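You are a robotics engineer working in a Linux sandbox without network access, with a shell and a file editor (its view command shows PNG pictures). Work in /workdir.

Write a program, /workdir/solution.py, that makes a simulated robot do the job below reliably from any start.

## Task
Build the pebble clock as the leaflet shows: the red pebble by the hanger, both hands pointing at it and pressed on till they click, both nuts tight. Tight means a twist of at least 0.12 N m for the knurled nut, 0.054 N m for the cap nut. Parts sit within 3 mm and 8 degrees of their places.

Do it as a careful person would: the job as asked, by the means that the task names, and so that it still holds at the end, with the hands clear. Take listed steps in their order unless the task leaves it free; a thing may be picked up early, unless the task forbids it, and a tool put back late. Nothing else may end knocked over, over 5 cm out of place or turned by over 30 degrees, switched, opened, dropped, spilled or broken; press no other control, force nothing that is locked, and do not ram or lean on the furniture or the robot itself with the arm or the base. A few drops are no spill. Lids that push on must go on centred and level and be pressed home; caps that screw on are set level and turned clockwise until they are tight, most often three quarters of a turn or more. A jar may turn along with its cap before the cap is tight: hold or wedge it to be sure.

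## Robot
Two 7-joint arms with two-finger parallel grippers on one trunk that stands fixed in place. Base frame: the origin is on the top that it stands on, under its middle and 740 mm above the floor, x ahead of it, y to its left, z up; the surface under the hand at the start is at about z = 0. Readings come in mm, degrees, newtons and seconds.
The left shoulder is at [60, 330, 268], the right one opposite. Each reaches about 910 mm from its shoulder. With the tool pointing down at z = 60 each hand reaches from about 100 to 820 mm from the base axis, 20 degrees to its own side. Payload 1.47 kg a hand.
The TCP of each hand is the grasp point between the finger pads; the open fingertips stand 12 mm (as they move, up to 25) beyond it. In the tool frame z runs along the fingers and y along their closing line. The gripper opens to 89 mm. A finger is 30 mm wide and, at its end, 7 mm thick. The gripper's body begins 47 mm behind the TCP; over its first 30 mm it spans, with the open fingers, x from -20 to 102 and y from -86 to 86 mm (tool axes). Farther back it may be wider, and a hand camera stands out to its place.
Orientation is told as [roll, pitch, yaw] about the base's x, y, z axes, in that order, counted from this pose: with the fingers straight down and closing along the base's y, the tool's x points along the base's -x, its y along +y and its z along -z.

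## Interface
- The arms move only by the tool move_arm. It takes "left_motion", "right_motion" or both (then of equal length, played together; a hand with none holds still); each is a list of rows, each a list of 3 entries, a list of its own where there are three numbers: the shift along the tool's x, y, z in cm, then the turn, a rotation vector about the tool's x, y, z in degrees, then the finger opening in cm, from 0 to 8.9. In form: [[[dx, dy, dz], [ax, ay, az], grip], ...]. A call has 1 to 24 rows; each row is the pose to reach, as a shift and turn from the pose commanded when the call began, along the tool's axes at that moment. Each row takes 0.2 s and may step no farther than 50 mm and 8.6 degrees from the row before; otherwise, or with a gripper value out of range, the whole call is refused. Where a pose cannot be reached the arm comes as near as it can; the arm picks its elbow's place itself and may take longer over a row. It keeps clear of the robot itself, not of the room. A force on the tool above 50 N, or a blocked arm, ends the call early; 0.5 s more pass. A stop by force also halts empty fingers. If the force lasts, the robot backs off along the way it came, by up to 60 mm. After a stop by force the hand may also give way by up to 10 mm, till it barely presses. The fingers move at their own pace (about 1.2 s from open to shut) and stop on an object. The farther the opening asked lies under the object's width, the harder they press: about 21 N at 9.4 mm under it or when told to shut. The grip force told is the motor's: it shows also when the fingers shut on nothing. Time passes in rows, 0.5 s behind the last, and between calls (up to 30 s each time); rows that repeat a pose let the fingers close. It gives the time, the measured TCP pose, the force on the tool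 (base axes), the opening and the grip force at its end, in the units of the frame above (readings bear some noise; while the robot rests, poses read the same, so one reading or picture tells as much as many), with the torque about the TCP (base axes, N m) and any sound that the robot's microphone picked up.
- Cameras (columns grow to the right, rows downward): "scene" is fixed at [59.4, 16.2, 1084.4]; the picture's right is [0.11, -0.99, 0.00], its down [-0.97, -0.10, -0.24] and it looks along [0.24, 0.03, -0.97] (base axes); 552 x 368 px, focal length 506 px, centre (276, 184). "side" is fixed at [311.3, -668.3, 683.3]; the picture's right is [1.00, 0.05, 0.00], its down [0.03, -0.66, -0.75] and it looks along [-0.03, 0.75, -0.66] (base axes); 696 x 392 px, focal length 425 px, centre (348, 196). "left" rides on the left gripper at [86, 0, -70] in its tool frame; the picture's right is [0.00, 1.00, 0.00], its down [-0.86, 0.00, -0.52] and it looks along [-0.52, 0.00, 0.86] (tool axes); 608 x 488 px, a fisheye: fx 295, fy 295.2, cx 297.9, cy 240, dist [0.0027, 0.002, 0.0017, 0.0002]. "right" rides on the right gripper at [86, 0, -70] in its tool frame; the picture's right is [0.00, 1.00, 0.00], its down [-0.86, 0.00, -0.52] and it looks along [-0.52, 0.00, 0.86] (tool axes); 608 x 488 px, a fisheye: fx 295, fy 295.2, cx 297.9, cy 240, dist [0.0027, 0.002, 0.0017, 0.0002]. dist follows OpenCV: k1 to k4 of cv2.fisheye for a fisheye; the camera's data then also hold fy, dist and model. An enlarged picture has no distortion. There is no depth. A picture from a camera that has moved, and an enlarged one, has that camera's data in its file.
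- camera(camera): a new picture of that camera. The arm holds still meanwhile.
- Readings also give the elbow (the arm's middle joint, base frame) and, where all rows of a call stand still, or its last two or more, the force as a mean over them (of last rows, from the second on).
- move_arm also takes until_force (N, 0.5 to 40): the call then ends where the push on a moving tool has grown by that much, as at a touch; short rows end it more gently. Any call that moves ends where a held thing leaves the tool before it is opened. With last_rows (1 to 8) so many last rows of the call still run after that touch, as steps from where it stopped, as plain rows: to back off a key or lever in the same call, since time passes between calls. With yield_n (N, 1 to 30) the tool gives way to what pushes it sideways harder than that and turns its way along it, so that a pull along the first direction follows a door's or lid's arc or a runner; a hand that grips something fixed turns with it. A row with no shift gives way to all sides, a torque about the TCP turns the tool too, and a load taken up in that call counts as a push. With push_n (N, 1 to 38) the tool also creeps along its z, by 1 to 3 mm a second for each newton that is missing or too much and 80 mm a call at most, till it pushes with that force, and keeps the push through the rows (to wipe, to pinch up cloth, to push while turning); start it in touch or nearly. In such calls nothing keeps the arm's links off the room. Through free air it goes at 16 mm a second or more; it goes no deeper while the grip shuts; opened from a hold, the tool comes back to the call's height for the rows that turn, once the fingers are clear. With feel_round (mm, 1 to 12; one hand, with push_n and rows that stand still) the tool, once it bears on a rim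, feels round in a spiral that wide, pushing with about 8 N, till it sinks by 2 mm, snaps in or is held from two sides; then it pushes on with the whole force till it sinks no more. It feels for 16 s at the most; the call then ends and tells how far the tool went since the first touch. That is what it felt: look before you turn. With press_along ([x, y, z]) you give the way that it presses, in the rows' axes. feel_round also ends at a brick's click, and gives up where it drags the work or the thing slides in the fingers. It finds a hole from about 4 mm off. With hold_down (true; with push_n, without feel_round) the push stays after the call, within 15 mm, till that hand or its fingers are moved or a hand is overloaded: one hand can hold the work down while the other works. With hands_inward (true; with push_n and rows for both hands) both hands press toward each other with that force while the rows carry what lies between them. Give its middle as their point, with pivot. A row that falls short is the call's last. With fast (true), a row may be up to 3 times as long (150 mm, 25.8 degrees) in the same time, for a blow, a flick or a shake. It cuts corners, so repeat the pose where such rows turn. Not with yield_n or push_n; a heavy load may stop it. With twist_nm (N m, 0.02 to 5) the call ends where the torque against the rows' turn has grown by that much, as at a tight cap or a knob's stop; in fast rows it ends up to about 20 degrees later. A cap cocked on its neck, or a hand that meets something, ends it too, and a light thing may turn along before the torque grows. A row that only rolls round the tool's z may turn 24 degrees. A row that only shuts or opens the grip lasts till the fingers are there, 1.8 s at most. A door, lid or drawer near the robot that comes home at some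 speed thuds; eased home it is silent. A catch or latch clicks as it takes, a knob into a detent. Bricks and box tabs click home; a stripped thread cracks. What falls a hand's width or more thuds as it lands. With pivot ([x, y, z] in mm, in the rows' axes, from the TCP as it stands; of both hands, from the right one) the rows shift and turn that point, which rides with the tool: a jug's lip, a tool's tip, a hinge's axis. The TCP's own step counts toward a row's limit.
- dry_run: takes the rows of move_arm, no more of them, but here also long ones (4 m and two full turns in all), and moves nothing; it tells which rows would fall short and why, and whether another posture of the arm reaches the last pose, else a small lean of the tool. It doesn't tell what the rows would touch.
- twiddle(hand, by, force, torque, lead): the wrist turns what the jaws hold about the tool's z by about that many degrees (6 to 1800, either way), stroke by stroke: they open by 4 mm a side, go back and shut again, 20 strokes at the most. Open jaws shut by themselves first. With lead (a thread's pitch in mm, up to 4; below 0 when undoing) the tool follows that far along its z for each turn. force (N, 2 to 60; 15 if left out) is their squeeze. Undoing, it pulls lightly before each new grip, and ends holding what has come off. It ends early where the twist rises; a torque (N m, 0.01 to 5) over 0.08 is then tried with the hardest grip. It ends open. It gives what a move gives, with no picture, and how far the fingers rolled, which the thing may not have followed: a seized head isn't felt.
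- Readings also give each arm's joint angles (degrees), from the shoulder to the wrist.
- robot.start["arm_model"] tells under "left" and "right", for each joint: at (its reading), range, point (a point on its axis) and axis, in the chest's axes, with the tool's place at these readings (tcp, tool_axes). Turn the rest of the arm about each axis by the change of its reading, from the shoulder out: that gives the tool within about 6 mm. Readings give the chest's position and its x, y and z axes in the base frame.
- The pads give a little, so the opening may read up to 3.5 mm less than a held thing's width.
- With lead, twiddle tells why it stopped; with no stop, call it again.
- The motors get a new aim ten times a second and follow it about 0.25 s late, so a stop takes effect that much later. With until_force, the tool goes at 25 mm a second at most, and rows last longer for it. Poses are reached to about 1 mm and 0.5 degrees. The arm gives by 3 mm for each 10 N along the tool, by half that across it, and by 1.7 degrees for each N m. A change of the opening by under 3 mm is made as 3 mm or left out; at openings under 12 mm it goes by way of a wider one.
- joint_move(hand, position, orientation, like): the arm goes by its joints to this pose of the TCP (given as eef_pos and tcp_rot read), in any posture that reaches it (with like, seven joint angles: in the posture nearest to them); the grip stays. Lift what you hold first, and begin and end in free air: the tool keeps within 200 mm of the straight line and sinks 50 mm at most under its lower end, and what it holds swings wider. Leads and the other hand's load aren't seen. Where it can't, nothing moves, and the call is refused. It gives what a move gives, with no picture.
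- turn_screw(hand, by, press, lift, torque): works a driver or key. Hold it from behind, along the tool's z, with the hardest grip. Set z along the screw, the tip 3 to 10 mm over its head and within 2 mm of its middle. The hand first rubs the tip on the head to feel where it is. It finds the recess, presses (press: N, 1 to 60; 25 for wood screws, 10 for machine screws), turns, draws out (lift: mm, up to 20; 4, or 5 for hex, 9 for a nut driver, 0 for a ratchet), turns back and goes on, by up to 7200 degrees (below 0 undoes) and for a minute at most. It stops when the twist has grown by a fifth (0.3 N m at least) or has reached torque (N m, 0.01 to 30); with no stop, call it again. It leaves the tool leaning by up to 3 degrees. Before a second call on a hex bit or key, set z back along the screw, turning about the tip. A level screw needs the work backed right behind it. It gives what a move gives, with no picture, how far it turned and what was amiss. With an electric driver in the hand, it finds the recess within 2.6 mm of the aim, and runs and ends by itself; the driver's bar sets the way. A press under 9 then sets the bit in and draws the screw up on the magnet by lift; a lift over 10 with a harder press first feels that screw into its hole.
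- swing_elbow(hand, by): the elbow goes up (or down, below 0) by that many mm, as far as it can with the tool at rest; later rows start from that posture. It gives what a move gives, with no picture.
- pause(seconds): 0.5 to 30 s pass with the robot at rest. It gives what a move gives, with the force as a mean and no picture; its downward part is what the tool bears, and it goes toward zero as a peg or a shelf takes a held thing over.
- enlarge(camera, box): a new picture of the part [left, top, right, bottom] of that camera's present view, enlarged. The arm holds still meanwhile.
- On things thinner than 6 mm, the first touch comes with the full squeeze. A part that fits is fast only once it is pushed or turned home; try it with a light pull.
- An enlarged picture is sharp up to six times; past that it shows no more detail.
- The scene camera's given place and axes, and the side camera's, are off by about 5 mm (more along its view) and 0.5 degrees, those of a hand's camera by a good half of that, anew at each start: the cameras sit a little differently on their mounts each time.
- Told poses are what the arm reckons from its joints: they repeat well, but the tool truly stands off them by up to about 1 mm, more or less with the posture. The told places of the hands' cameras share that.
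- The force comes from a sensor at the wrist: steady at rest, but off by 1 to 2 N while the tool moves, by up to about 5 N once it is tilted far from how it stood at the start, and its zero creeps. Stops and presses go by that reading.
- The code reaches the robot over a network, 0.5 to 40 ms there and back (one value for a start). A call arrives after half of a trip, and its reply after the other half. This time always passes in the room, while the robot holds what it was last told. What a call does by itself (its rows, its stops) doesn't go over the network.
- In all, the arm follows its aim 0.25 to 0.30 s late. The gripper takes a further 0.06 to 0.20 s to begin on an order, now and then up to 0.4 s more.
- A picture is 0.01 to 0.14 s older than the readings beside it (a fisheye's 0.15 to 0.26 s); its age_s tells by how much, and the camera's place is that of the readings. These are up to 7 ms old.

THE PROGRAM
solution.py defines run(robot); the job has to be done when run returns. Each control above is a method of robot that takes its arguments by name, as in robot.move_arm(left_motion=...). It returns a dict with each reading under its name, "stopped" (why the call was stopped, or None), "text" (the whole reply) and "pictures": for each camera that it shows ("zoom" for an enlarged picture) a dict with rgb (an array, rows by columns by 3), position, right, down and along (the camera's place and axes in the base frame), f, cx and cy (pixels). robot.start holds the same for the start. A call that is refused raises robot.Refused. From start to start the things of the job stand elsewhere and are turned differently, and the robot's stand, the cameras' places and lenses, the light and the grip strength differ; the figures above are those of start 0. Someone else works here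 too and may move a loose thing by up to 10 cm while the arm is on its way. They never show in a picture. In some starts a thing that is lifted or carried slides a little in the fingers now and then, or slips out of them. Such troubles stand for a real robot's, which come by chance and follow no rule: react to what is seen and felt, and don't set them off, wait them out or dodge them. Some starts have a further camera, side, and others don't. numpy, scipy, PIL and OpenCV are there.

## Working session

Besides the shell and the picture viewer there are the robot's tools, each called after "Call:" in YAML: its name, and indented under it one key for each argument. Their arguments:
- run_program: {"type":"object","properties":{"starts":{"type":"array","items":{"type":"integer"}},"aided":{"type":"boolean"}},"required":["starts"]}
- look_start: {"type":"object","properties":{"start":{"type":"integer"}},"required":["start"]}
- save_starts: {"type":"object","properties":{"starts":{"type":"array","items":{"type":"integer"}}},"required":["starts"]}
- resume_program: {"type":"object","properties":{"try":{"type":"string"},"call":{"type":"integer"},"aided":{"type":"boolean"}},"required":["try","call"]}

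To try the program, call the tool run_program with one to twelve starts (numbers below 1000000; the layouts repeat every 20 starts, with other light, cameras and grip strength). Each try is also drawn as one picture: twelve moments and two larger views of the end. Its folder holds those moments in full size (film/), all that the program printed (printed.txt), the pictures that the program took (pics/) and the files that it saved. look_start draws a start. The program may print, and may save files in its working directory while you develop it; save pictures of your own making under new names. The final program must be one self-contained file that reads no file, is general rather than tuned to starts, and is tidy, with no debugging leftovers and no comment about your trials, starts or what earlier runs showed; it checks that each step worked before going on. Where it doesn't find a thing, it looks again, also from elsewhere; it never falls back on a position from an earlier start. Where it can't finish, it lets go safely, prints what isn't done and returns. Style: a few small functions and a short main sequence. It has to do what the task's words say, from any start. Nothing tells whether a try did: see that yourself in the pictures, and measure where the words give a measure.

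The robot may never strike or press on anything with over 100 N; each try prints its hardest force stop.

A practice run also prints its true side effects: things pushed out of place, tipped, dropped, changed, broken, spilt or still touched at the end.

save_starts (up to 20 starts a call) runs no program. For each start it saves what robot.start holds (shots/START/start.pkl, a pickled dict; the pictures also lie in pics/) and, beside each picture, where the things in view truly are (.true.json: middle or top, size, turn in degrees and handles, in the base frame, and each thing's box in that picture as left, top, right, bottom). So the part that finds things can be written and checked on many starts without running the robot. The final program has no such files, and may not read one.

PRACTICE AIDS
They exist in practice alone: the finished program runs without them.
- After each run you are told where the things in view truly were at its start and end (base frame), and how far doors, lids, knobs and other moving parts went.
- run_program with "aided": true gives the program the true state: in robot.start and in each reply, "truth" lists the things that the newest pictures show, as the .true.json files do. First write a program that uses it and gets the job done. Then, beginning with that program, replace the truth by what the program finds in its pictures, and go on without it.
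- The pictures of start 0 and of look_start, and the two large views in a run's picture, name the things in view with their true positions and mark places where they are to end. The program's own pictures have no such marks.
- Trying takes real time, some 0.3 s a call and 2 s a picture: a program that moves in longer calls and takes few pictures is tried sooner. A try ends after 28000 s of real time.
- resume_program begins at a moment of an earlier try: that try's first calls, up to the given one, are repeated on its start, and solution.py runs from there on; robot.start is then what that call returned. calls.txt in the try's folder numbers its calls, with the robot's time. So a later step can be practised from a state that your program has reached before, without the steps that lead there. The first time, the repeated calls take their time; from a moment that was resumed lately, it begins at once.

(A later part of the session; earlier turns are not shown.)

View /workdir/v/scenes0.png

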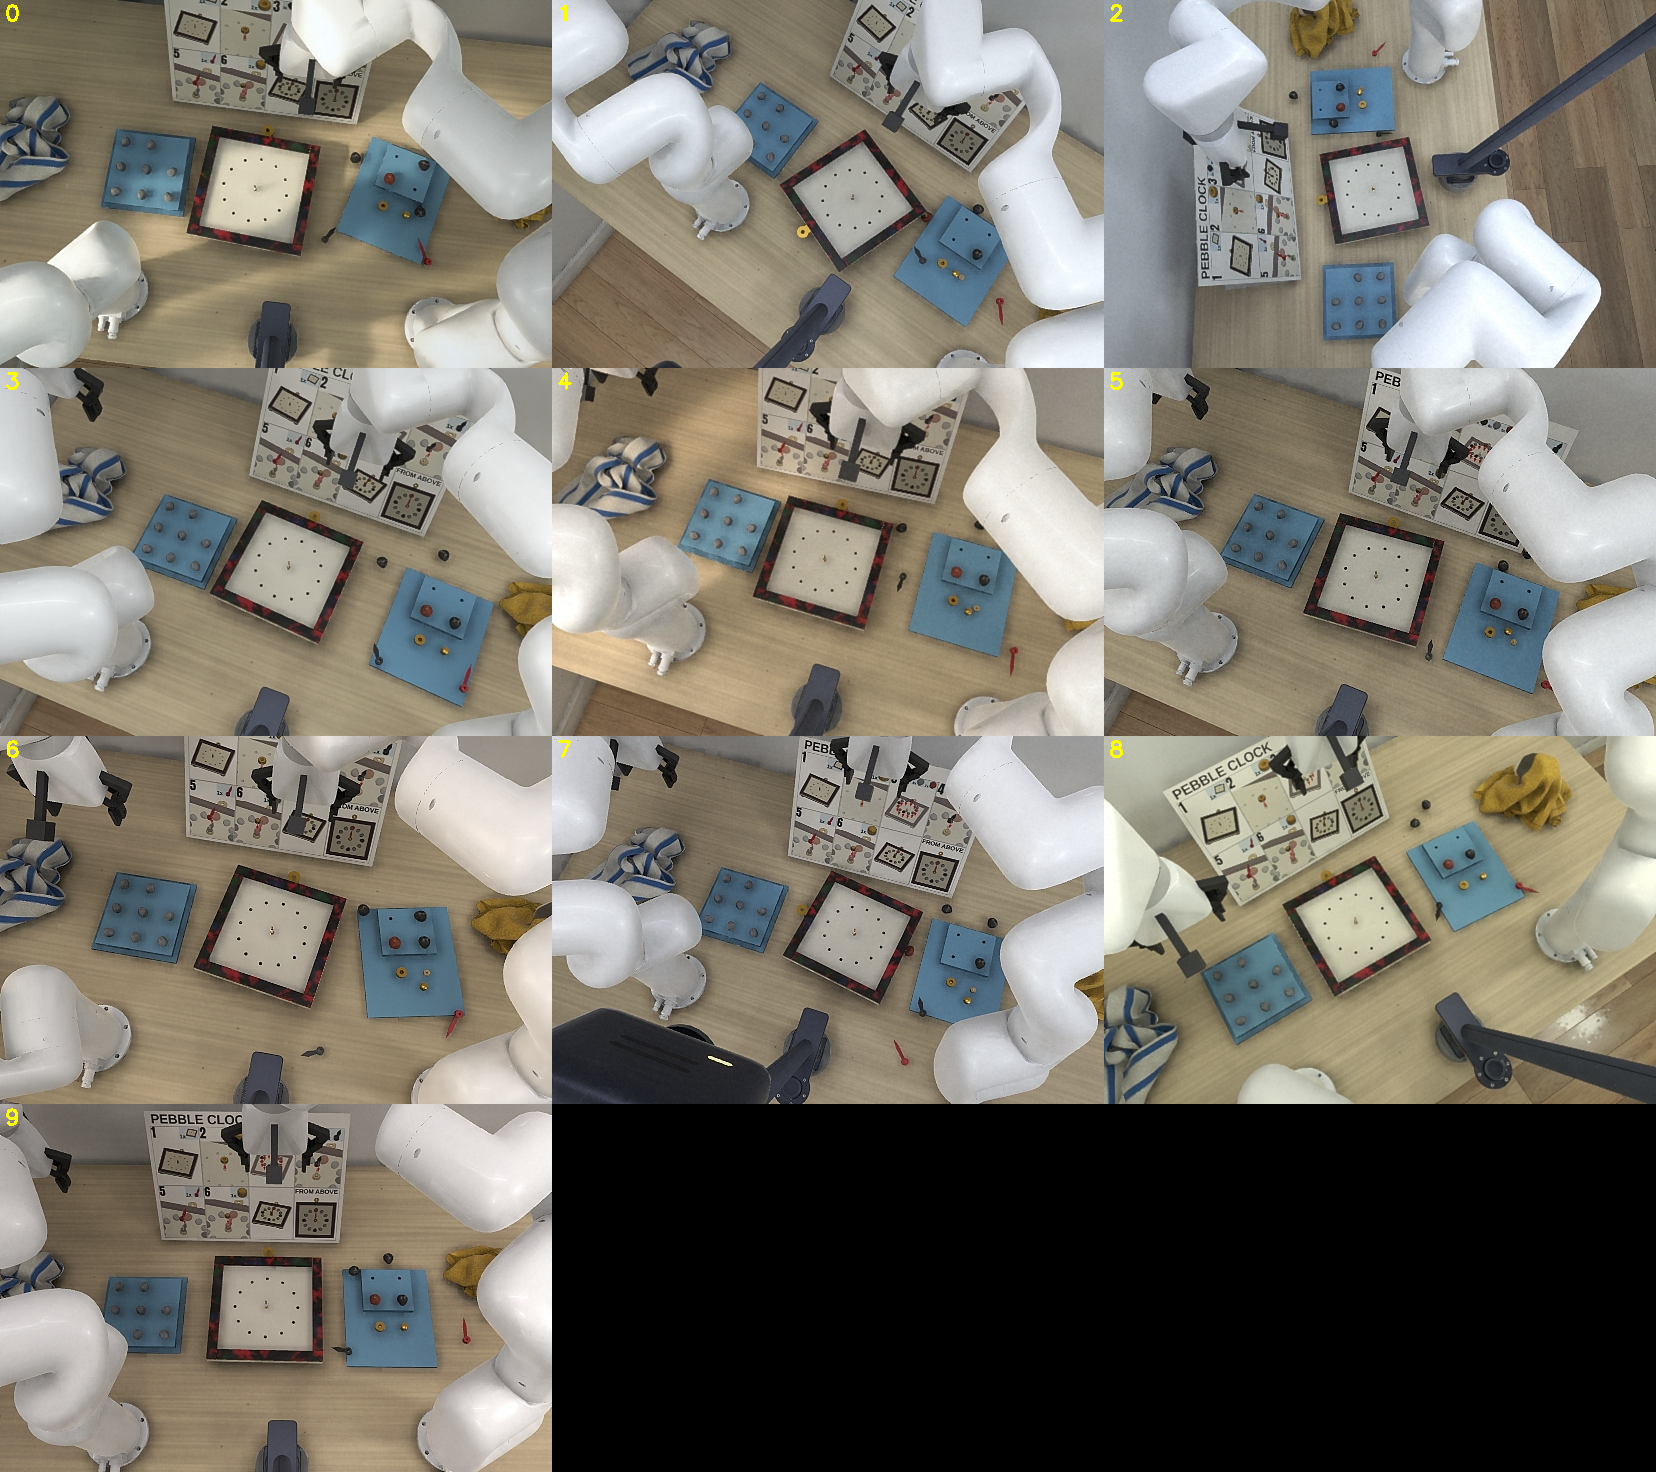

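View /workdir/v/scenes1.png

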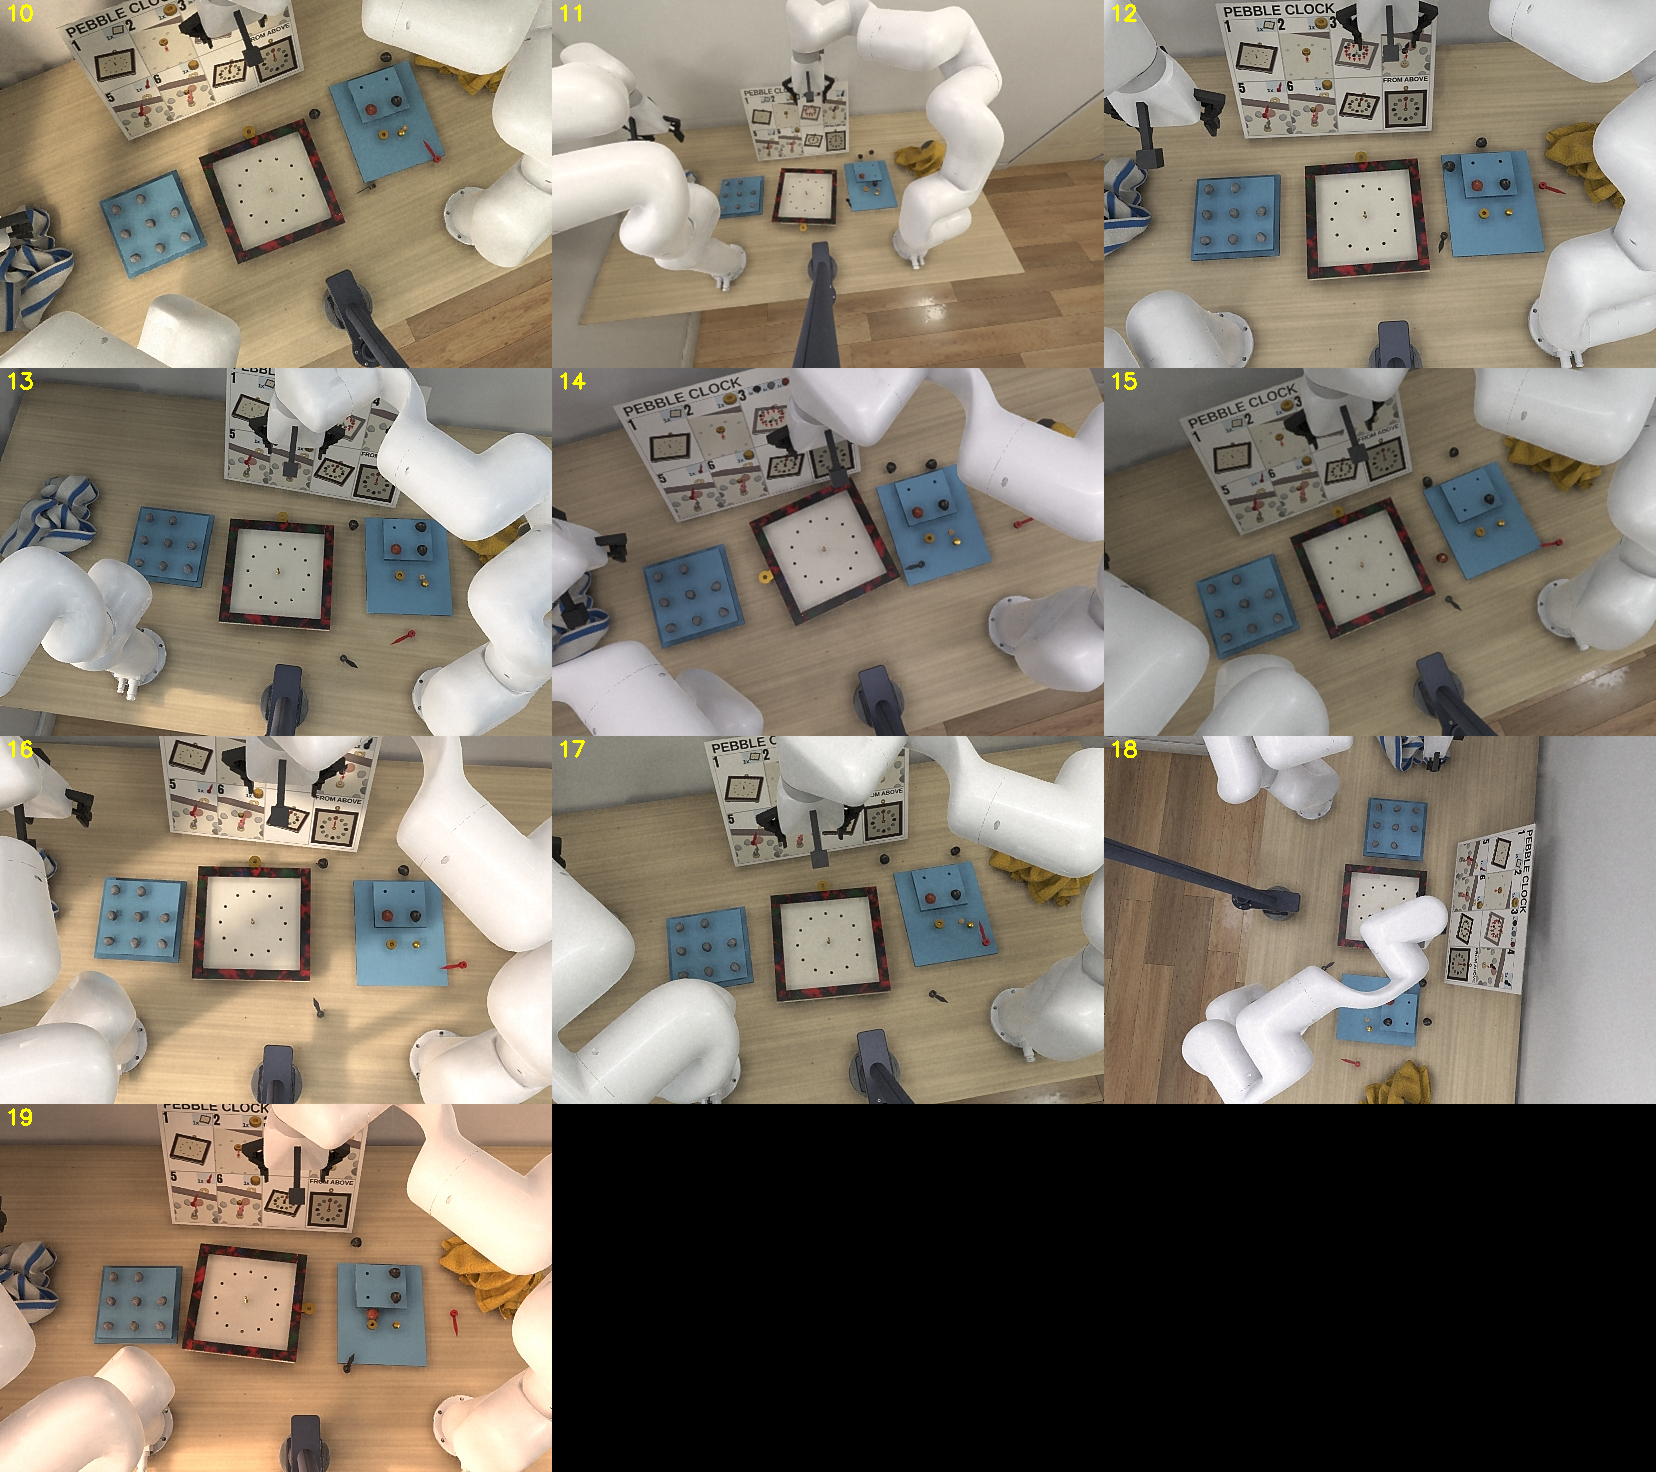

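```bash
cd /workdir; cat > tr.py <<'E'
import json,glob
def truth(s):
    T={}
    for f in glob.glob(f'/workdir/shots/{s}/pics/*.true.json'):
        for t in json.load(open(f))['things']:
            T[(t['name'],tuple(t['centre']))]=t
    return list(T.values())
if __name__=='__main__':
  for s in range(20):
    print('--',s)
    g=[]
    for t in sorted(truth(s),key=lambda t:t['name']):
        if t['size']==[22.0, 19.0, 26.0] and t['tilt']==0: g.append(t['centre']); continue
        print('  ',t['name'][:7],[int(x) for x in t['centre']],[int(x) for x in t['size']],int(t['yaw']),t['tilt'],[int(x) for x in t['foot_top_z']],{k:v for k,v in t.items() if k not in('name','centre','size','yaw','tilt','foot_top_z','box')} or '')
    import numpy as np
    print('   grey',len(g),np.min(g,0),np.max(g,0))
E
python3 tr.py
```

```text
-- 0
   clock d [315, 71, 33] [240, 269, 66] -95 0 [0, 67] 
   hour ha [229, -96, 5] [15, 46, 9] -125 0 [0, 9] 
   knurled [300, -203, 18] [21, 21, 8] 74 0 [14, 22] 
   minute  [214, -297, 15] [15, 62, 9] -55 26 [-1, 31] 
   pegged  [360, -212, 24] [26, 23, 29] -168 0 [10, 39] 
   pegged  [300, -285, 17] [25, 23, 28] 76 66 [-2, 35] 
   pegged  [402, -136, 14] [25, 23, 28] -154 0 [0, 28] 
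   pegged  [399, -284, 24] [25, 23, 28] -113 0 [10, 38] 
   grey 8 [264. 254.  23.] [376. 366.  23.]
-- 1
   clock d [228, 94, 33] [240, 269, 66] 70 0 [0, 67] 
   hour ha [228, -106, 13] [15, 46, 9] -26 0 [8, 17] 
   knurled [240, -158, 18] [21, 21, 8] 90 0 [14, 22] 
   minute  [228, -322, 5] [15, 62, 9] 127 0 [0, 9] 
   pegged  [311, -72, 14] [26, 23, 29] -39 160 [-5, 33] 
   pegged  [299, -210, 24] [25, 23, 28] 14 0 [10, 38] 
   pegged  [393, -159, 14] [25, 23, 28] 136 0 [0, 28] 
   pegged  [405, -235, 14] [25, 23, 28] 7 0 [0, 28] 
   grey 8 [214. 304.  23.] [326. 416.  23.]
-- 2
   clock d [237, 38, 33] [240, 269, 66] -82 0 [0, 67] 
   hour ha [185, -123, 6] [15, 46, 9] -2 90 [-3, 16] 
   knurled [240, -208, 18] [21, 21, 8] 90 0 [14, 22] 
   minute  [184, -389, 5] [15, 62, 9] 136 0 [0, 9] 
   pegged  [300, -200, 24] [26, 23, 29] -152 0 [10, 39] 
   pegged  [300, -260, 24] [25, 23, 28] 14 0 [10, 38] 
   pegged  [321, -154, 22] [25, 23, 28] -167 0 [8, 36] 
   pegged  [430, -248, 14] [25, 23, 28] -26 0 [0, 28] 
   grey 8 [216. 254.  23.] [329. 367.  23.]
-- 3
   clock d [341, 68, 33] [240, 269, 66] -95 0 [0, 67] 
   hour ha [227, -155, 13] [15, 46, 9] -60 0 [8, 17] 
   knurled [281, -226, 18] [21, 21, 8] 86 0 [14, 22] 
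   minute  [244, -332, 13] [15, 62, 9] -96 0 [8, 17] 
   pegged  [341, -223, 24] [26, 23, 29] -157 0 [10, 39] 
   pegged  [336, -282, 24] [25, 23, 28] 9 0 [10, 38] 
   pegged  [417, -111, 14] [25, 23, 28] 42 0 [0, 28] 
   pegged  [480, -230, 14] [25, 23, 28] 42 0 [0, 28] 
   grey 8 [264. 254.  23.] [376. 366.  23.]
-- 4
   clock d [306, 75, 33] [240, 269, 66] -90 0 [0, 67] 
   hour ha [300, -94, 5] [15, 46, 9] 85 0 [0, 9] 
   knurled [290, -208, 18] [21, 21, 8] 90 0 [14, 22] 
   minute  [205, -355, 5] [15, 62, 9] 95 0 [0, 9] 
   pegged  [350, -200, 24] [26, 23, 29] -152 0 [10, 39] 
   pegged  [350, -260, 24] [25, 23, 28] 14 0 [10, 38] 
   pegged  [425, -61, 10] [25, 23, 28] -48 86 [-8, 27] 
   pegged  [476, -228, 14] [25, 23, 28] -66 0 [0, 28] 
   grey 8 [262. 251.  23.] [377. 365.  23.]
-- 5
   clock d [326, 55, 33] [240, 269, 66] -85 0 [0, 67] 
   hour ha [215, -104, 5] [15, 46, 9] -80 0 [0, 9] 
   knurled [290, -208, 18] [21, 21, 8] 90 0 [14, 22] 
   minute  [230, -367, 5] [15, 62, 9] 173 0 [0, 9] 
   pegged  [349, -200, 24] [26, 23, 29] -152 0 [10, 39] 
   pegged  [349, -260, 24] [25, 23, 28] 14 0 [10, 38] 
   pegged  [444, -192, 14] [25, 23, 28] -139 0 [0, 28] 
   pegged  [496, -234, 14] [25, 23, 28] -3 119 [-8, 35] 
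   grey 8 [264. 254.  23.] [376. 366.  23.]
-- 6
   clock d [332, 36, 33] [240, 269, 66] -100 0 [0, 67] 
   hour ha [103, -77, 5] [15, 46, 9] 23 0 [0, 9] 
   knurled [285, -228, 18] [21, 21, 8] 102 0 [14, 22] 
   minute  [202, -336, 9] [15, 62, 9] 70 11 [-1, 19] 
   pegged  [342, -208, 24] [26, 23, 29] -141 0 [10, 39] 
   pegged  [354, -266, 24] [25, 23, 28] 26 0 [10, 38] 
   pegged  [404, -138, 22] [25, 23, 28] -125 0 [8, 36] 
   pegged  [409, -255, 24] [25, 23, 28] -86 0 [10, 38] 
   grey 8 [264. 254.  23.] [376. 366.  23.]
-- 7
   clock d [281, -6, 33] [240, 269, 66] -10 0 [0, 67] 
   hour ha [169, -209, 13] [15, 46, 9] -65 0 [8, 17] 
   knurled [240, -258, 18] [21, 21, 8] 90 0 [14, 22] 
   minute  [62, -188, 5] [15, 62, 9] -48 0 [0, 9] 
   pegged  [287, -149, 11] [26, 23, 29] 21 64 [-11, 32] 
   pegged  [299, -310, 24] [25, 23, 28] 14 0 [10, 38] 
   pegged  [413, -211, 14] [25, 23, 28] 98 0 [0, 28] 
   pegged  [411, -320, 14] [25, 23, 28] -143 0 [0, 28] 
   grey 8 [214. 204.  23.] [326. 316.  23.]
-- 8
   clock d [336, 56, 33] [240, 269, 66] -91 0 [0, 67] 
   hour ha [254, -121, 9] [15, 46, 9] 42 20 [-2, 21] 
   knurled [274, -205, 18] [21, 21, 8] 85 0 [14, 22] 
   minute  [191, -333, 9] [15, 62, 9] 135 12 [-1, 19] 
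   pegged  [334, -202, 24] [26, 23, 29] -157 0 [10, 39] 
   pegged  [329, -262, 24] [25, 23, 28] 9 0 [10, 38] 
   pegged  [474, -202, 14] [25, 23, 28] 71 0 [0, 28] 
   pegged  [504, -254, 14] [25, 23, 28] -173 0 [0, 28] 
   grey 8 [264. 254.  23.] [376. 366.  23.]
-- 9
   clock d [341, 37, 33] [240, 269, 66] -91 0 [0, 67] 
   hour ha [241, -125, 10] [15, 46, 9] -17 15 [-1, 20] 
   knurled [290, -208, 18] [21, 21, 8] 90 0 [14, 22] 
   minute  [290, -396, 5] [15, 62, 9] -93 0 [0, 9] 
   pegged  [350, -200, 24] [26, 23, 29] -152 0 [10, 39] 
   pegged  [350, -260, 24] [25, 23, 28] 14 0 [10, 38] 
   pegged  [421, -158, 22] [25, 23, 28] 92 0 [8, 36] 
   pegged  [458, -240, 14] [25, 23, 28] 17 0 [0, 28] 
   grey 8 [264. 254.  23.] [376. 366.  23.]
-- 10
   clock d [296, 48, 33] [240, 269, 66] -92 0 [0, 67] 
   hour ha [203, -142, 6] [15, 46, 9] 95 90 [-3, 16] 
   knurled [298, -224, 18] [21, 21, 8] 86 0 [14, 22] 
   minute  [226, -308, 13] [15, 62, 9] -81 0 [8, 17] 
   pegged  [358, -221, 24] [26, 23, 29] -157 0 [10, 39] 
   pegged  [353, -281, 24] [25, 23, 28] 9 0 [10, 38] 
   pegged  [401, -106, 14] [25, 23, 28] 96 0 [0, 28] 
   pegged  [456, -306, 14] [25, 23, 28] 55 0 [0, 28] 
   grey 8 [264. 254.  23.] [376. 366.  23.]
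-- 11
   clock d [270, 40, 33] [240, 269, 66] 82 0 [0, 67] 
   hour ha [239, -130, 10] [15, 46, 9] 108 30 [-1, 22] 
   knurled [290, -208, 18] [21, 21, 8] 90 0 [14, 22] 
   minute  [180, -375, 5] [15, 62, 9] 39 0 [0, 9] 
   pegged  [349, -200, 24] [26, 23, 29] -152 0 [10, 39] 
   pegged  [308, -249, 22] [25, 23, 28] -17 0 [8, 36] 
   pegged  [461, -214, 14] [25, 23, 28] -148 0 [0, 28] 
   pegged  [478, -269, 14] [25, 23, 28] 93 0 [0, 28] 
   grey 8 [264. 254.  23.] [376. 366.  23.]
-- 12
   clock d [307, 40, 33] [240, 269, 66] -89 0 [0, 67] 
   hour ha [237, -116, 5] [15, 46, 9] 69 0 [0, 9] 
   knurled [290, -208, 18] [21, 21, 8] 90 0 [14, 22] 
   minute  [341, -368, 5] [15, 62, 9] 157 0 [0, 9] 
   pegged  [349, -200, 24] [26, 23, 29] -152 0 [10, 39] 
   pegged  [349, -260, 24] [25, 23, 28] 14 0 [10, 38] 
   pegged  [398, -147, 22] [25, 23, 28] -104 0 [8, 36] 
   pegged  [454, -225, 14] [25, 23, 28] -64 0 [0, 28] 
   grey 8 [264. 254.  23.] [376. 366.  23.]
-- 13
   clock d [294, 50, 33] [240, 269, 66] -87 0 [0, 67] 
   hour ha [108, -129, 5] [15, 46, 9] 154 0 [0, 9] 
   knurled [313, -223, 18] [21, 21, 8] 95 0 [14, 22] 
   minute  [175, -240, 5] [15, 62, 9] 34 0 [0, 9] 
   pegged  [372, -209, 24] [26, 23, 29] -147 0 [10, 39] 
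   pegged  [377, -269, 24] [25, 23, 28] 19 0 [10, 38] 
   pegged  [423, -110, 14] [25, 23, 28] 2 0 [0, 28] 
   pegged  [434, -263, 24] [25, 23, 28] -92 0 [10, 38] 
   grey 8 [264. 254.  23.] [376. 366.  23.]
-- 14
   clock d [326, 30, 33] [240, 269, 66] 8 0 [0, 67] 
   hour ha [242, -160, 13] [15, 46, 9] -1 0 [8, 17] 
   knurled [290, -208, 18] [21, 21, 8] 90 0 [14, 22] 
   minute  [268, -430, 5] [15, 62, 9] -173 0 [0, 9] 
   pegged  [349, -200, 24] [26, 23, 29] -152 0 [10, 39] 
   pegged  [349, -260, 24] [25, 23, 28] 14 0 [10, 38] 
   pegged  [465, -180, 14] [25, 23, 28] -19 0 [0, 28] 
   pegged  [446, -267, 14] [25, 23, 28] -90 0 [0, 28] 
   grey 8 [264. 254.  23.] [376. 366.  23.]
-- 15
   clock d [317, 50, 33] [240, 269, 66] -88 0 [0, 67] 
   hour ha [158, -108, 5] [15, 46, 9] 116 0 [0, 9] 
   knurled [283, -224, 18] [21, 21, 8] 92 0 [14, 22] 
   minute  [203, -361, 10] [15, 62, 9] -10 10 [0, 20] 
   pegged  [260, -123, 14] [26, 23, 29] 41 173 [-2, 30] 
   pegged  [344, -274, 24] [25, 23, 28] 16 0 [10, 38] 
   pegged  [438, -162, 14] [25, 23, 28] -158 0 [0, 28] 
   pegged  [483, -250, 14] [25, 23, 28] -47 0 [0, 28] 
   grey 8 [264. 254.  23.] [376. 366.  23.]
-- 16
   clock d [333, 68, 33] [240, 269, 66] -88 0 [0, 67] 
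   hour ha [154, -77, 5] [15, 46, 9] -66 0 [0, 9] 
   knurled [292, -226, 18] [21, 21, 8] 93 0 [14, 22] 
   minute  [254, -357, 10] [15, 62, 9] 12 11 [0, 21] 
   pegged  [351, -215, 24] [26, 23, 29] -149 0 [10, 39] 
   pegged  [354, -275, 24] [25, 23, 28] 17 0 [10, 38] 
   pegged  [467, -73, 10] [25, 23, 28] -81 58 [-10, 30] 
   pegged  [458, -253, 14] [25, 23, 28] 51 0 [0, 28] 
   grey 8 [264. 254.  23.] [376. 366.  23.]
-- 17
   clock d [298, 44, 33] [240, 269, 66] -94 0 [0, 67] 
   hour ha [130, -171, 5] [15, 46, 9] 141 0 [0, 9] 
   knurled [290, -208, 18] [21, 21, 8] 90 0 [14, 22] 
   minute  [255, -302, 13] [15, 62, 9] -90 0 [8, 17] 
   pegged  [350, -200, 24] [26, 23, 29] -152 0 [10, 39] 
   pegged  [350, -260, 24] [25, 23, 28] 14 0 [10, 38] 
   pegged  [470, -119, 14] [25, 23, 28] -160 0 [0, 28] 
   pegged  [463, -294, 9] [25, 23, 28] 124 71 [-10, 28] 
   grey 8 [264. 254.  23.] [376. 366.  23.]
-- 18
   clock d [318, 14, 33] [240, 269, 66] -90 0 [0, 67] 
   hour ha [161, -167, 5] [15, 46, 9] -52 0 [0, 9] 
   knurled [290, -258, 18] [21, 21, 8] 90 0 [14, 22] 
   minute  [252, -436, 5] [15, 62, 9] 80 0 [0, 9] 
   pegged  [349, -250, 24] [26, 23, 29] -152 0 [10, 39] 
   pegged  [349, -310, 24] [25, 23, 28] 14 0 [10, 38] 
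   pegged  [441, -190, 14] [25, 23, 28] 98 0 [0, 28] 
   pegged  [463, -299, 14] [25, 23, 28] -172 0 [0, 28] 
   grey 8 [264. 204.  23.] [376. 316.  23.]
-- 19
   clock d [317, 106, 33] [240, 269, 66] 173 0 [0, 67] 
   hour ha [189, -101, 13] [15, 46, 9] -114 25 [-1, 27] 
   knurled [271, -151, 18] [21, 21, 8] 93 0 [14, 22] 
   minute  [278, -337, 5] [15, 62, 9] 93 0 [0, 9] 
   pegged  [298, -156, 17] [26, 23, 29] 62 64 [-1, 36] 
   pegged  [330, -205, 24] [25, 23, 28] 12 0 [10, 38] 
   pegged  [464, -126, 14] [25, 23, 28] -74 0 [0, 28] 
   pegged  [387, -207, 24] [25, 23, 28] -99 0 [10, 38] 
   grey 8 [264. 304.  23.] [376. 416.  23.]
```

```bash
cd /workdir; cat > solution.py <<'E'
import numpy as np, cv2
from scipy.spatial.transform import Rotation as Rot
def sv(n,r,c='zoom'):
    cv2.imwrite(n+'.png',r['pictures'][c]['rgb'][:,:,::-1])
def run(robot):
    print(robot.start.get('truth'))
    r=robot.joint_move(hand='right',position=[300,-350,300],orientation=[0,0,0]); print(r['text'])
    r=robot.camera(camera='scene'); sv('scene',r,'scene')
    r=robot.enlarge(camera='scene',box=[130,0,350,146]); sv('leaf',r); print(r['text']); print({k:v for k,v in r['pictures']['zoom'].items() if k!='rgb'},r['pictures']['zoom']['rgb'].shape)
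    for i,(x,y) in enumerate([(140,10),(240,10),(140,70),(240,70)]):
        r=robot.enlarge(camera='scene',box=[x,y,x+105,y+70]); sv('leaf%d'%i,r)
    r=robot.enlarge(camera='scene',box=[330,130,490,270]); sv('tray',r)
    r=robot.enlarge(camera='scene',box=[230,140,310,220]); sv('dial',r)
E
```

```text
(no output)
```

Call:
run_program:
  starts: [9]
  aided: true

```text
start 9: the program ran to its end; ended at 2 s after 9 calls; force stops 0; side effects: none; picture: runs/002_start9/film.png
truly, at the start (base frame, mm): clock dial middle [341.0, 37.0, 33.0], turned -91.0 degrees; pegged pebble middle [350.0, -200.0, 24.0], turned -152.0 degrees; pegged pebble middle [264.0, 366.0, 23.0], turned 85.0 degrees; pegged pebble middle [264.0, 310.0, 23.0], turned -155.0 degrees; pegged pebble middle [350.0, -260.0, 24.0], turned 14.0 degrees; pegged pebble middle [264.0, 254.0, 23.0], turned 43.0 degrees; pegged pebble middle [320.0, 366.0, 23.0], turned -129.0 degrees; pegged pebble middle [421.0, -158.0, 22.0], turned 92.0 degrees; pegged pebble middle [320.0, 310.0, 23.0], turned -136.0 degrees; pegged pebble middle [320.0, 254.0, 23.0], turned 129.0 degrees; pegged pebble middle [458.0, -240.0, 14.0], turned 17.0 degrees; pegged pebble middle [376.0, 366.0, 23.0], turned 177.0 degrees; pegged pebble middle [376.0, 310.0, 23.0], turned -177.0 degrees; knurled nut middle [290.0, -208.0, 18.0], turned 90.0 degrees; hour hand middle [241.0, -125.0, 10.0], turned -17.0 degrees; minute hand middle [290.0, -396.0, 5.0], turned -93.0 degrees
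truly, at the end (base frame, mm): clock dial middle [341.0, 37.0, 33.0], turned -91.0 degrees; pegged pebble middle [350.0, -200.0, 24.0], turned -152.0 degrees; pegged pebble middle [264.0, 366.0, 23.0], turned 85.0 degrees; pegged pebble middle [264.0, 310.0, 23.0], turned -155.0 degrees; pegged pebble middle [350.0, -260.0, 24.0], turned 14.0 degrees; pegged pebble middle [264.0, 254.0, 23.0], turned 43.0 degrees; pegged pebble middle [320.0, 366.0, 23.0], turned -129.0 degrees; pegged pebble middle [421.0, -158.0, 22.0], turned 92.0 degrees; pegged pebble middle [320.0, 310.0, 23.0], turned -136.0 degrees; pegged pebble middle [320.0, 254.0, 23.0], turned 129.0 degrees; pegged pebble middle [458.0, -240.0, 14.0], turned 17.0 degrees; pegged pebble middle [376.0, 366.0, 23.0], turned 177.0 degrees; pegged pebble middle [376.0, 310.0, 23.0], turned -177.0 degrees; knurled nut middle [290.0, -208.0, 18.0], turned 90.0 degrees; hour hand middle [241.0, -125.0, 10.0], turned -17.0 degrees; minute hand middle [290.0, -396.0, 5.0], turned -93.0 degrees
.0]}, {'name': 'pegged pebble', 'centre': [264.0, 254.0, 23.0], 'size': [22.0, 19.0, 26.0], 'yaw': 43.0, 'tilt': 0, 'foot_top_z': [10.0, 36.0]}, {'name': 'pegged pebble', 'centre': [320.0, 366.0, 23.0], 'size': [22.0, 19.0, 26.0], 'yaw': -129.0, 'tilt': 0, 'foot_top_z': [10.0, 36.0]}, {'name': 'pegged pebble', 'centre': [421.0, -158.0, 22.0], 'size': [25.0, 23.0, 28.0], 'yaw': 92.0, 'tilt': 0, 'foot_top_z': [8.0, 36.0]}, {'name': 'pegged pebble', 'centre': [320.0, 310.0, 23.0], 'size': [22.0, 19.0, 26.0], 'yaw': -136.0, 'tilt': 0, 'foot_top_z': [10.0, 36.0]}, {'name': 'pegged pebble', 'centre': [320.0, 254.0, 23.0], 'size': [22.0, 19.0, 26.0], 'yaw': 129.0, 'tilt': 0, 'foot_top_z': [10.0, 36.0]}, {'name': 'pegged pebble', 'centre':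 [458.0, -240.0, 14.0], 'size': [25.0, 23.0, 28.0], 'yaw': 17.0, 'tilt': 0, 'foot_top_z': [0.0, 28.0]}, {'name': 'pegged pebble', 'centre': [376.0, 366.0, 23.0], 'size': [22.0, 19.0, 26.0], 'yaw': 177.0, 'tilt': 0, 'foot_top_z': [10.0, 36.0]}, {'name': 'pegged pebble', 'centre': [376.0, 310.0, 23.0], 'size': [22.0, 19.0, 26.0], 'yaw': -177.0, 'tilt': 0, 'foot_top_z': [10.0, 36.0]}, {'name': 'knurled nut', 'centre': [290.0, -208.0, 18.0], 'size': [21.0, 21.0, 8.0], 'yaw': 90.0, 'tilt': 0, 'foot_top_z': [14.0, 22.0]}, {'name': 'hour hand', 'centre': [241.0, -125.0, 10.0], 'size': [15.0, 46.0, 9.0], 'yaw': -17.0, 'tilt': 15, 'foot_top_z': [-1.0, 20.0]}, {'name': 'minute hand', 'centre': [290.0, -396.0, 5.0], 'size': [15.0, 62.0, 9.0], 'yaw': -93.0, 'tilt': 0, 'foot_top_z': [0.0, 9.0]}]
clock: 2.1
left_eef_pos: [457.7, 448.1, 295.5]
left_tcp_rot: [0.0, 0.0, 0.0]
left_ft_force: [0.0, -0.1, 0.1]
left_moment: [0.01, 0.01, 0.0]
left_finger_gap: 88.9
left_grip_force: 0.1
left_joint angles: [-71.3, -19.5, 47.5, 118.5, 14.7, 75.4, 150.7]
left_elbow: [76.0, 257.0, 556.0]
right_eef_pos: [299.8, -350.7, 299.6]
right_tcp_rot: [0.2, -0.1, 0.1]
right_ft_force: [0.0, -0.1, 0.0]
right_moment: [0.01, 0.0, 0.01]
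right_finger_gap: 88.9
right_grip_force: 0.0
right_joint angles: [40.3, -57.4, -27.6, 142.3, -22.8, 91.5, -156.3]
right_elbow: [-93.0, -491.9, 464.8]
chest position: [0.1, 0.1, 268.1]
chest axes: [[1.0, -0.0001, 0.0], [0.0001, 1.0, 0.0], [0.0, 0.0, 1.0]]
2.51 times; it has an f, cx and cy of its own
{'position': array([-103. ,   -2.6, 1045.1]), 'right': array([ 0.0076, -1.    ,  0.    ]), 'down': array([-0.9093, -0.0069, -0.4161]), 'along': array([ 0.416 ,  0.0032, -0.9093]), 'f': 1268.4, 'cx': 366.3, 'cy': 461.7, 'age_s': 0.1} (368, 552, 3)
```

```bash
cd /workdir; ls -R runs/002_start9 | head -50; cat runs/002_start9/calls.txt; cat > mont.py <<'E'
import sys,cv2,numpy as np
def mont(files,out,cols=2,scale=1.0,label=True):
    ims=[]
    for f in files:
        im=cv2.imread(f) if isinstance(f,str) else f
        if scale!=1: im=cv2.resize(im,None,fx=scale,fy=scale,interpolation=cv2.INTER_CUBIC if scale>1 else cv2.INTER_AREA)
        else: im=im.copy()
        if label and isinstance(f,str): cv2.putText(im,f.split('/')[-1][:-4],(3,14),0,0.5,(0,255,255),1)
        ims.append(im)
    h=max(i.shape[0] for i in ims); w=max(i.shape[1] for i in ims)
    rows=(len(ims)+cols-1)//cols
    M=np.zeros((rows*h,cols*w,3),np.uint8)
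    for k,i in enumerate(ims):
        M[k//cols*h:k//cols*h+i.shape[0],k%cols*w:k%cols*w+i.shape[1]]=i
    cv2.imwrite(out,M)
if __name__=='__main__':
    mont(sys.argv[4:],sys.argv[1],int(sys.argv[2]),float(sys.argv[3]))
E
cd runs/002_start9; python3 ../../mont.py ../../v/a.png 2 1.4 $(find . -name 'leaf?.png'|sort) $(find . -name tray.png) $(find . -name dial.png)
```

```text
runs/002_start9:
calls.txt
dial.png
film
film.png
leaf.png
leaf0.png
leaf1.png
leaf2.png
leaf3.png
pics
printed.txt
scene.png
solution.py
tray.png

runs/002_start9/film:
00_0s.png
01_0s.png
02_0s.png
03_2s.png
04_2s.png
05_2s.png
06_2s.png
07_2s.png
08_2s.png
09_2s.png
10_2s.png
11_2s.png

runs/002_start9/pics:
000_left.json
000_left.png
000_right.json
000_right.png
000_scene.json
000_scene.png
000_side.json
000_side.png
002_scene.json
002_scene.png
003_zoom.json
003_zoom.png
004_zoom.json
004_zoom.png
005_zoom.json
005_zoom.png
006_zoom.json
006_zoom.png
007_zoom.json
1 2.1 s joint_move
2 2.1 s camera
3 2.1 s enlarge
4 2.2 s enlarge
5 2.2 s enlarge
6 2.2 s enlarge
7 2.2 s enlarge
8 2.2 s enlarge
9 2.3 s enlarge
```

View /workdir/v/a.png

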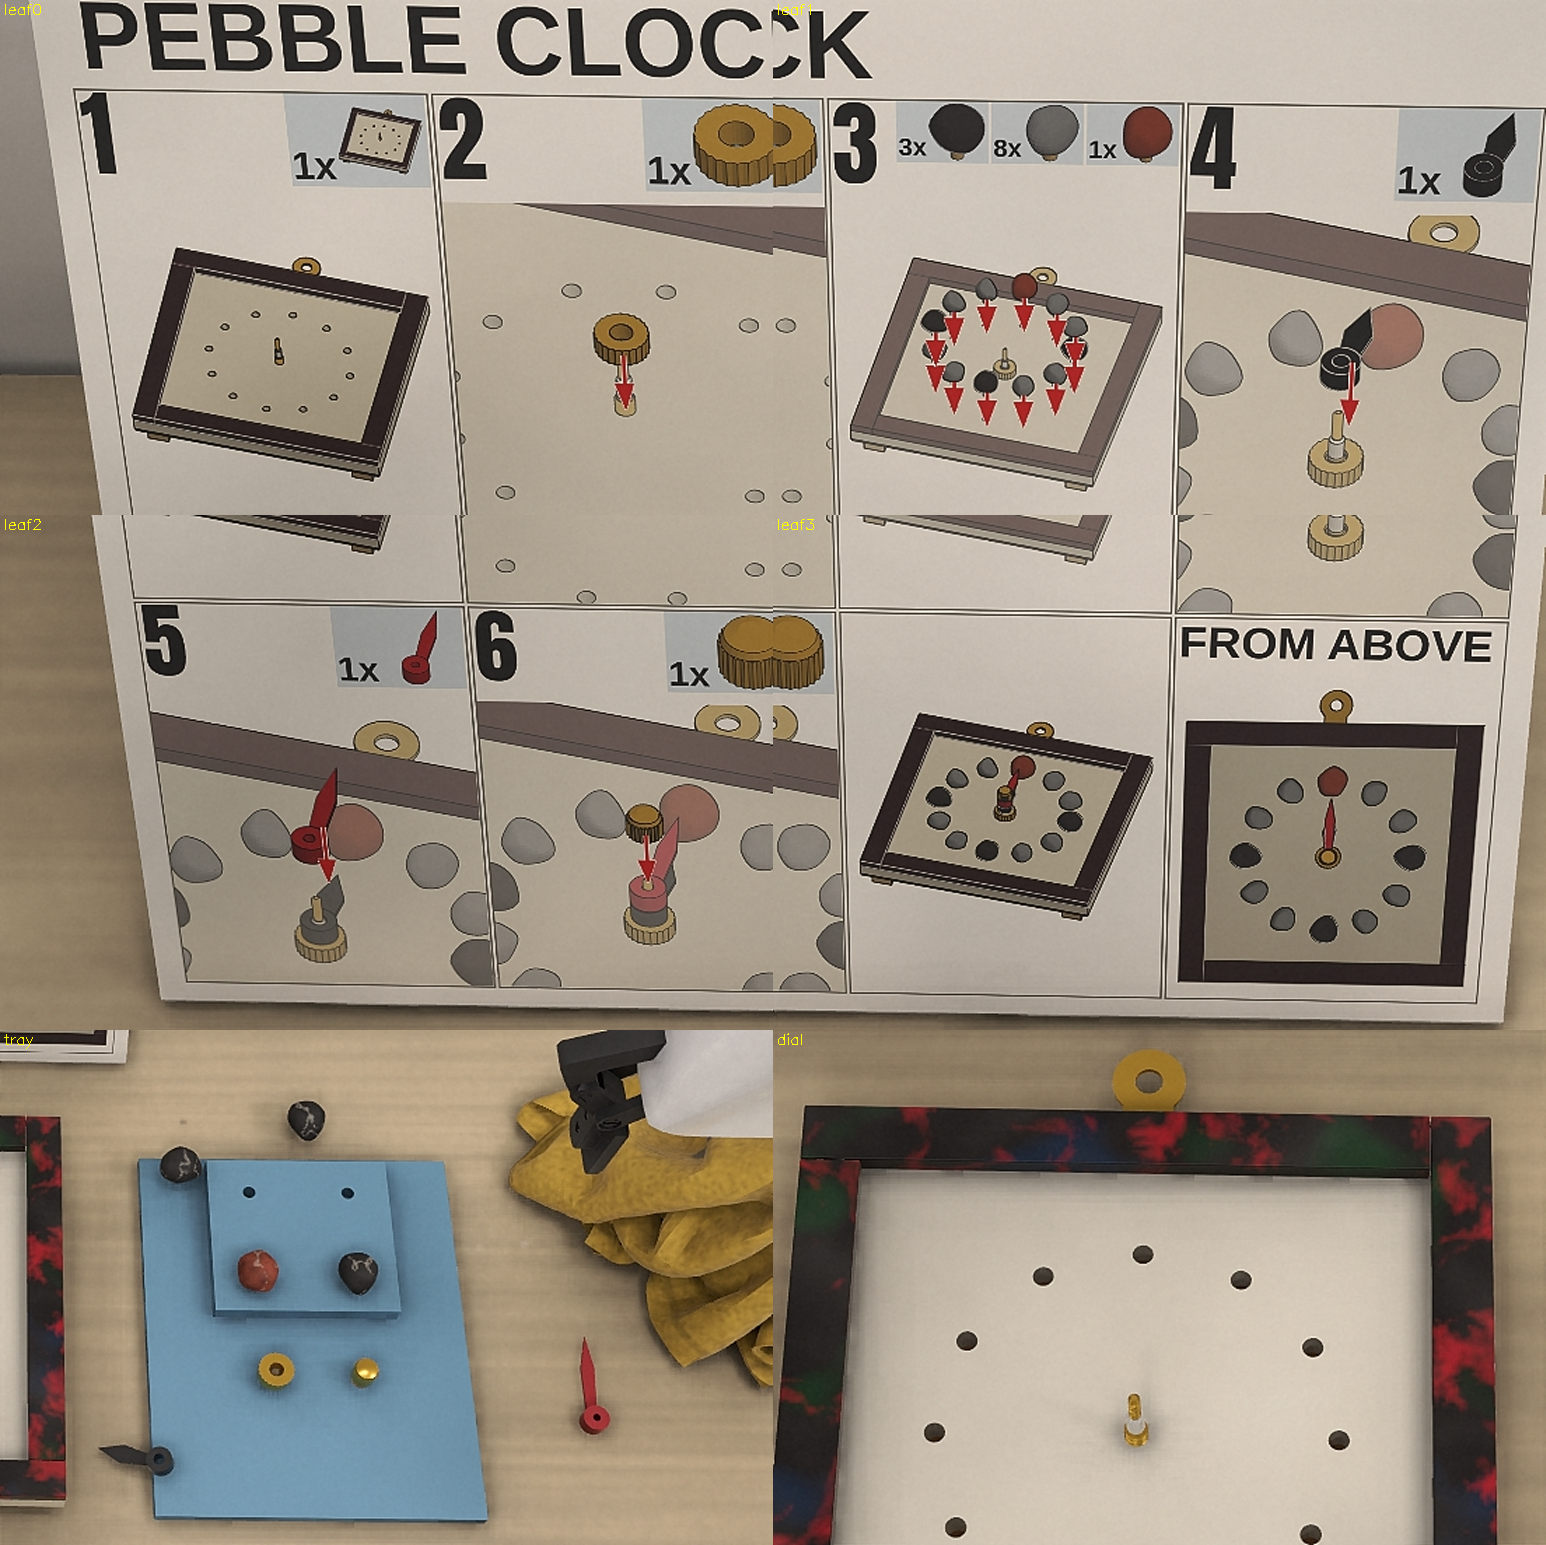

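```bash
cd /workdir; cat > base.py <<'E'
import numpy as np, cv2, time, pickle
from scipy.spatial.transform import Rotation as Rot
DOWN=np.diag([-1.,1.,-1.])
def unit(v):
    v=np.asarray(v,float); return v/np.linalg.norm(v)
def rpy(r,p,y): return Rot.from_euler('xyz',[r,p,y],degrees=True).as_matrix()@DOWN
class Bot:
    def __init__(s,robot):
        s.robot=robot; s.last=robot.start; s.grip={h:robot.start[h+'_finger_gap'] for h in('left','right')}
    def call(s,name,**k):
        r=getattr(s.robot,name)(**k)
        if 'left_eef_pos' in r: s.last=r
        return r
    def pose(s,h):
        return np.array(s.last[h+'_eef_pos'],float),rpy(*s.last[h+'_tcp_rot'])
    def go(s,h,p=None,R=None,grip=None,step=45,hold=0,**k):
        p0,R0=s.pose(h)
        p=p0 if p is None else np.asarray(p,float); R=R0 if R is None else R
        if grip is not None: s.grip[h]=grip
        d=R0.T@(p-p0); a=Rot.from_matrix(R0.T@R).as_rotvec(degrees=True)
        n=int(max(1,np.ceil(np.linalg.norm(d)/step),np.ceil(np.linalg.norm(a)/8.3)))
        if n+hold>24:
            s.go(h,(p+p0)/2,R0@Rot.from_rotvec(a/2,degrees=True).as_matrix(),step=step,**k)
            return s.go(h,p,R,step=step,hold=hold,**k)
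        rows=[[list(d*min(i,n)/n/10),list(a*min(i,n)/n),min(8.9,s.grip[h]/10)] for i in range(1,n+1+hold)]
        return s.call('move_arm',**{h+'_motion':rows},**k)
    def zoom(s,h,box):
        return s.call('enlarge',camera=h,box=[int(round(b)) for b in box])['pictures']['zoom']
    def cam(s,h):
        return s.call('camera',camera=h)['pictures'][h]
def sv(n,pic):
    cv2.imwrite(n+'.png',pic['rgb'][:,:,::-1])
def meta(p): return {k:(np.round(v,4).tolist() if k!='rgb' else v.shape) if not isinstance(v,str) else v for k,v in p.items()}
def fish(pic,P):
    d=np.asarray(P,float)-pic['position']; x,y,z=d@pic['right'],d@pic['down'],d@pic['along']
    r=np.hypot(x,y); th=np.arctan2(r,z); k=pic['dist']
    t=th*(1+k[0]*th**2+k[1]*th**4+k[2]*th**6+k[3]*th**8)
    return np.array([pic['cx']+pic['f']*t*x/max(r,1e-9),pic['cy']+pic['fy']*t*y/max(r,1e-9)])
E
cat > e1.py <<'E'
def run(robot):
    b=Bot(robot)
    T=robot.start['truth']
    dial=[t for t in T if t['name']=='clock dial'][0]
    t0=time.time()
    r=b.go('right',[320,-200,260]); print(r['text'],list(r['pictures']),time.time()-t0)
    r=b.go('right',[330,-200,150]); print(r['right_eef_pos'],r['right_tcp_rot'],time.time()-t0)
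    c=b.cam('right'); sv('r0',c); print(meta(c),time.time()-t0)
    z=b.zoom('right',[152,122,456,366]); sv('r1',z); print(meta(z),time.time()-t0)
    z=b.zoom('right',[200,20,400,180]); sv('r2',z); print(meta(z),time.time()-t0)
    z=b.zoom('right',[20,20,220,180]); sv('r3',z); print(meta(z),time.time()-t0)
    k=0
    for t in T:
        if t['centre'][1]<-50:
            P=np.array(t['centre'])
            r=b.go('right',P*[1,1,0]+[-30,0,90]); print(r['right_eef_pos'],r['right_tcp_rot'],r['stopped'])
            c=b.cam('right'); u=fish(c,P); w=50 if 'peb' in t['name'] else 80
            z=b.zoom('right',[u[0]-w,u[1]-w*.8,u[0]+w,u[1]+w*.8]); sv('o%d'%k,z); k+=1
    for P in ([290,-262,18],[341,37,55]):
        P=np.array(P)
        r=b.go('right',P+[-30,0,70]); print(r['right_eef_pos'],r['right_tcp_rot'],r['stopped'])
        c=b.cam('right'); u=fish(c,P); w=50
        z=b.zoom('right',[u[0]-w,u[1]-w*.8,u[0]+w,u[1]+w*.8]); sv('o%d'%k,z); k+=1
    print(time.time()-t0)
E
cat base.py e1.py > solution.py
```

```text
(no output)
```

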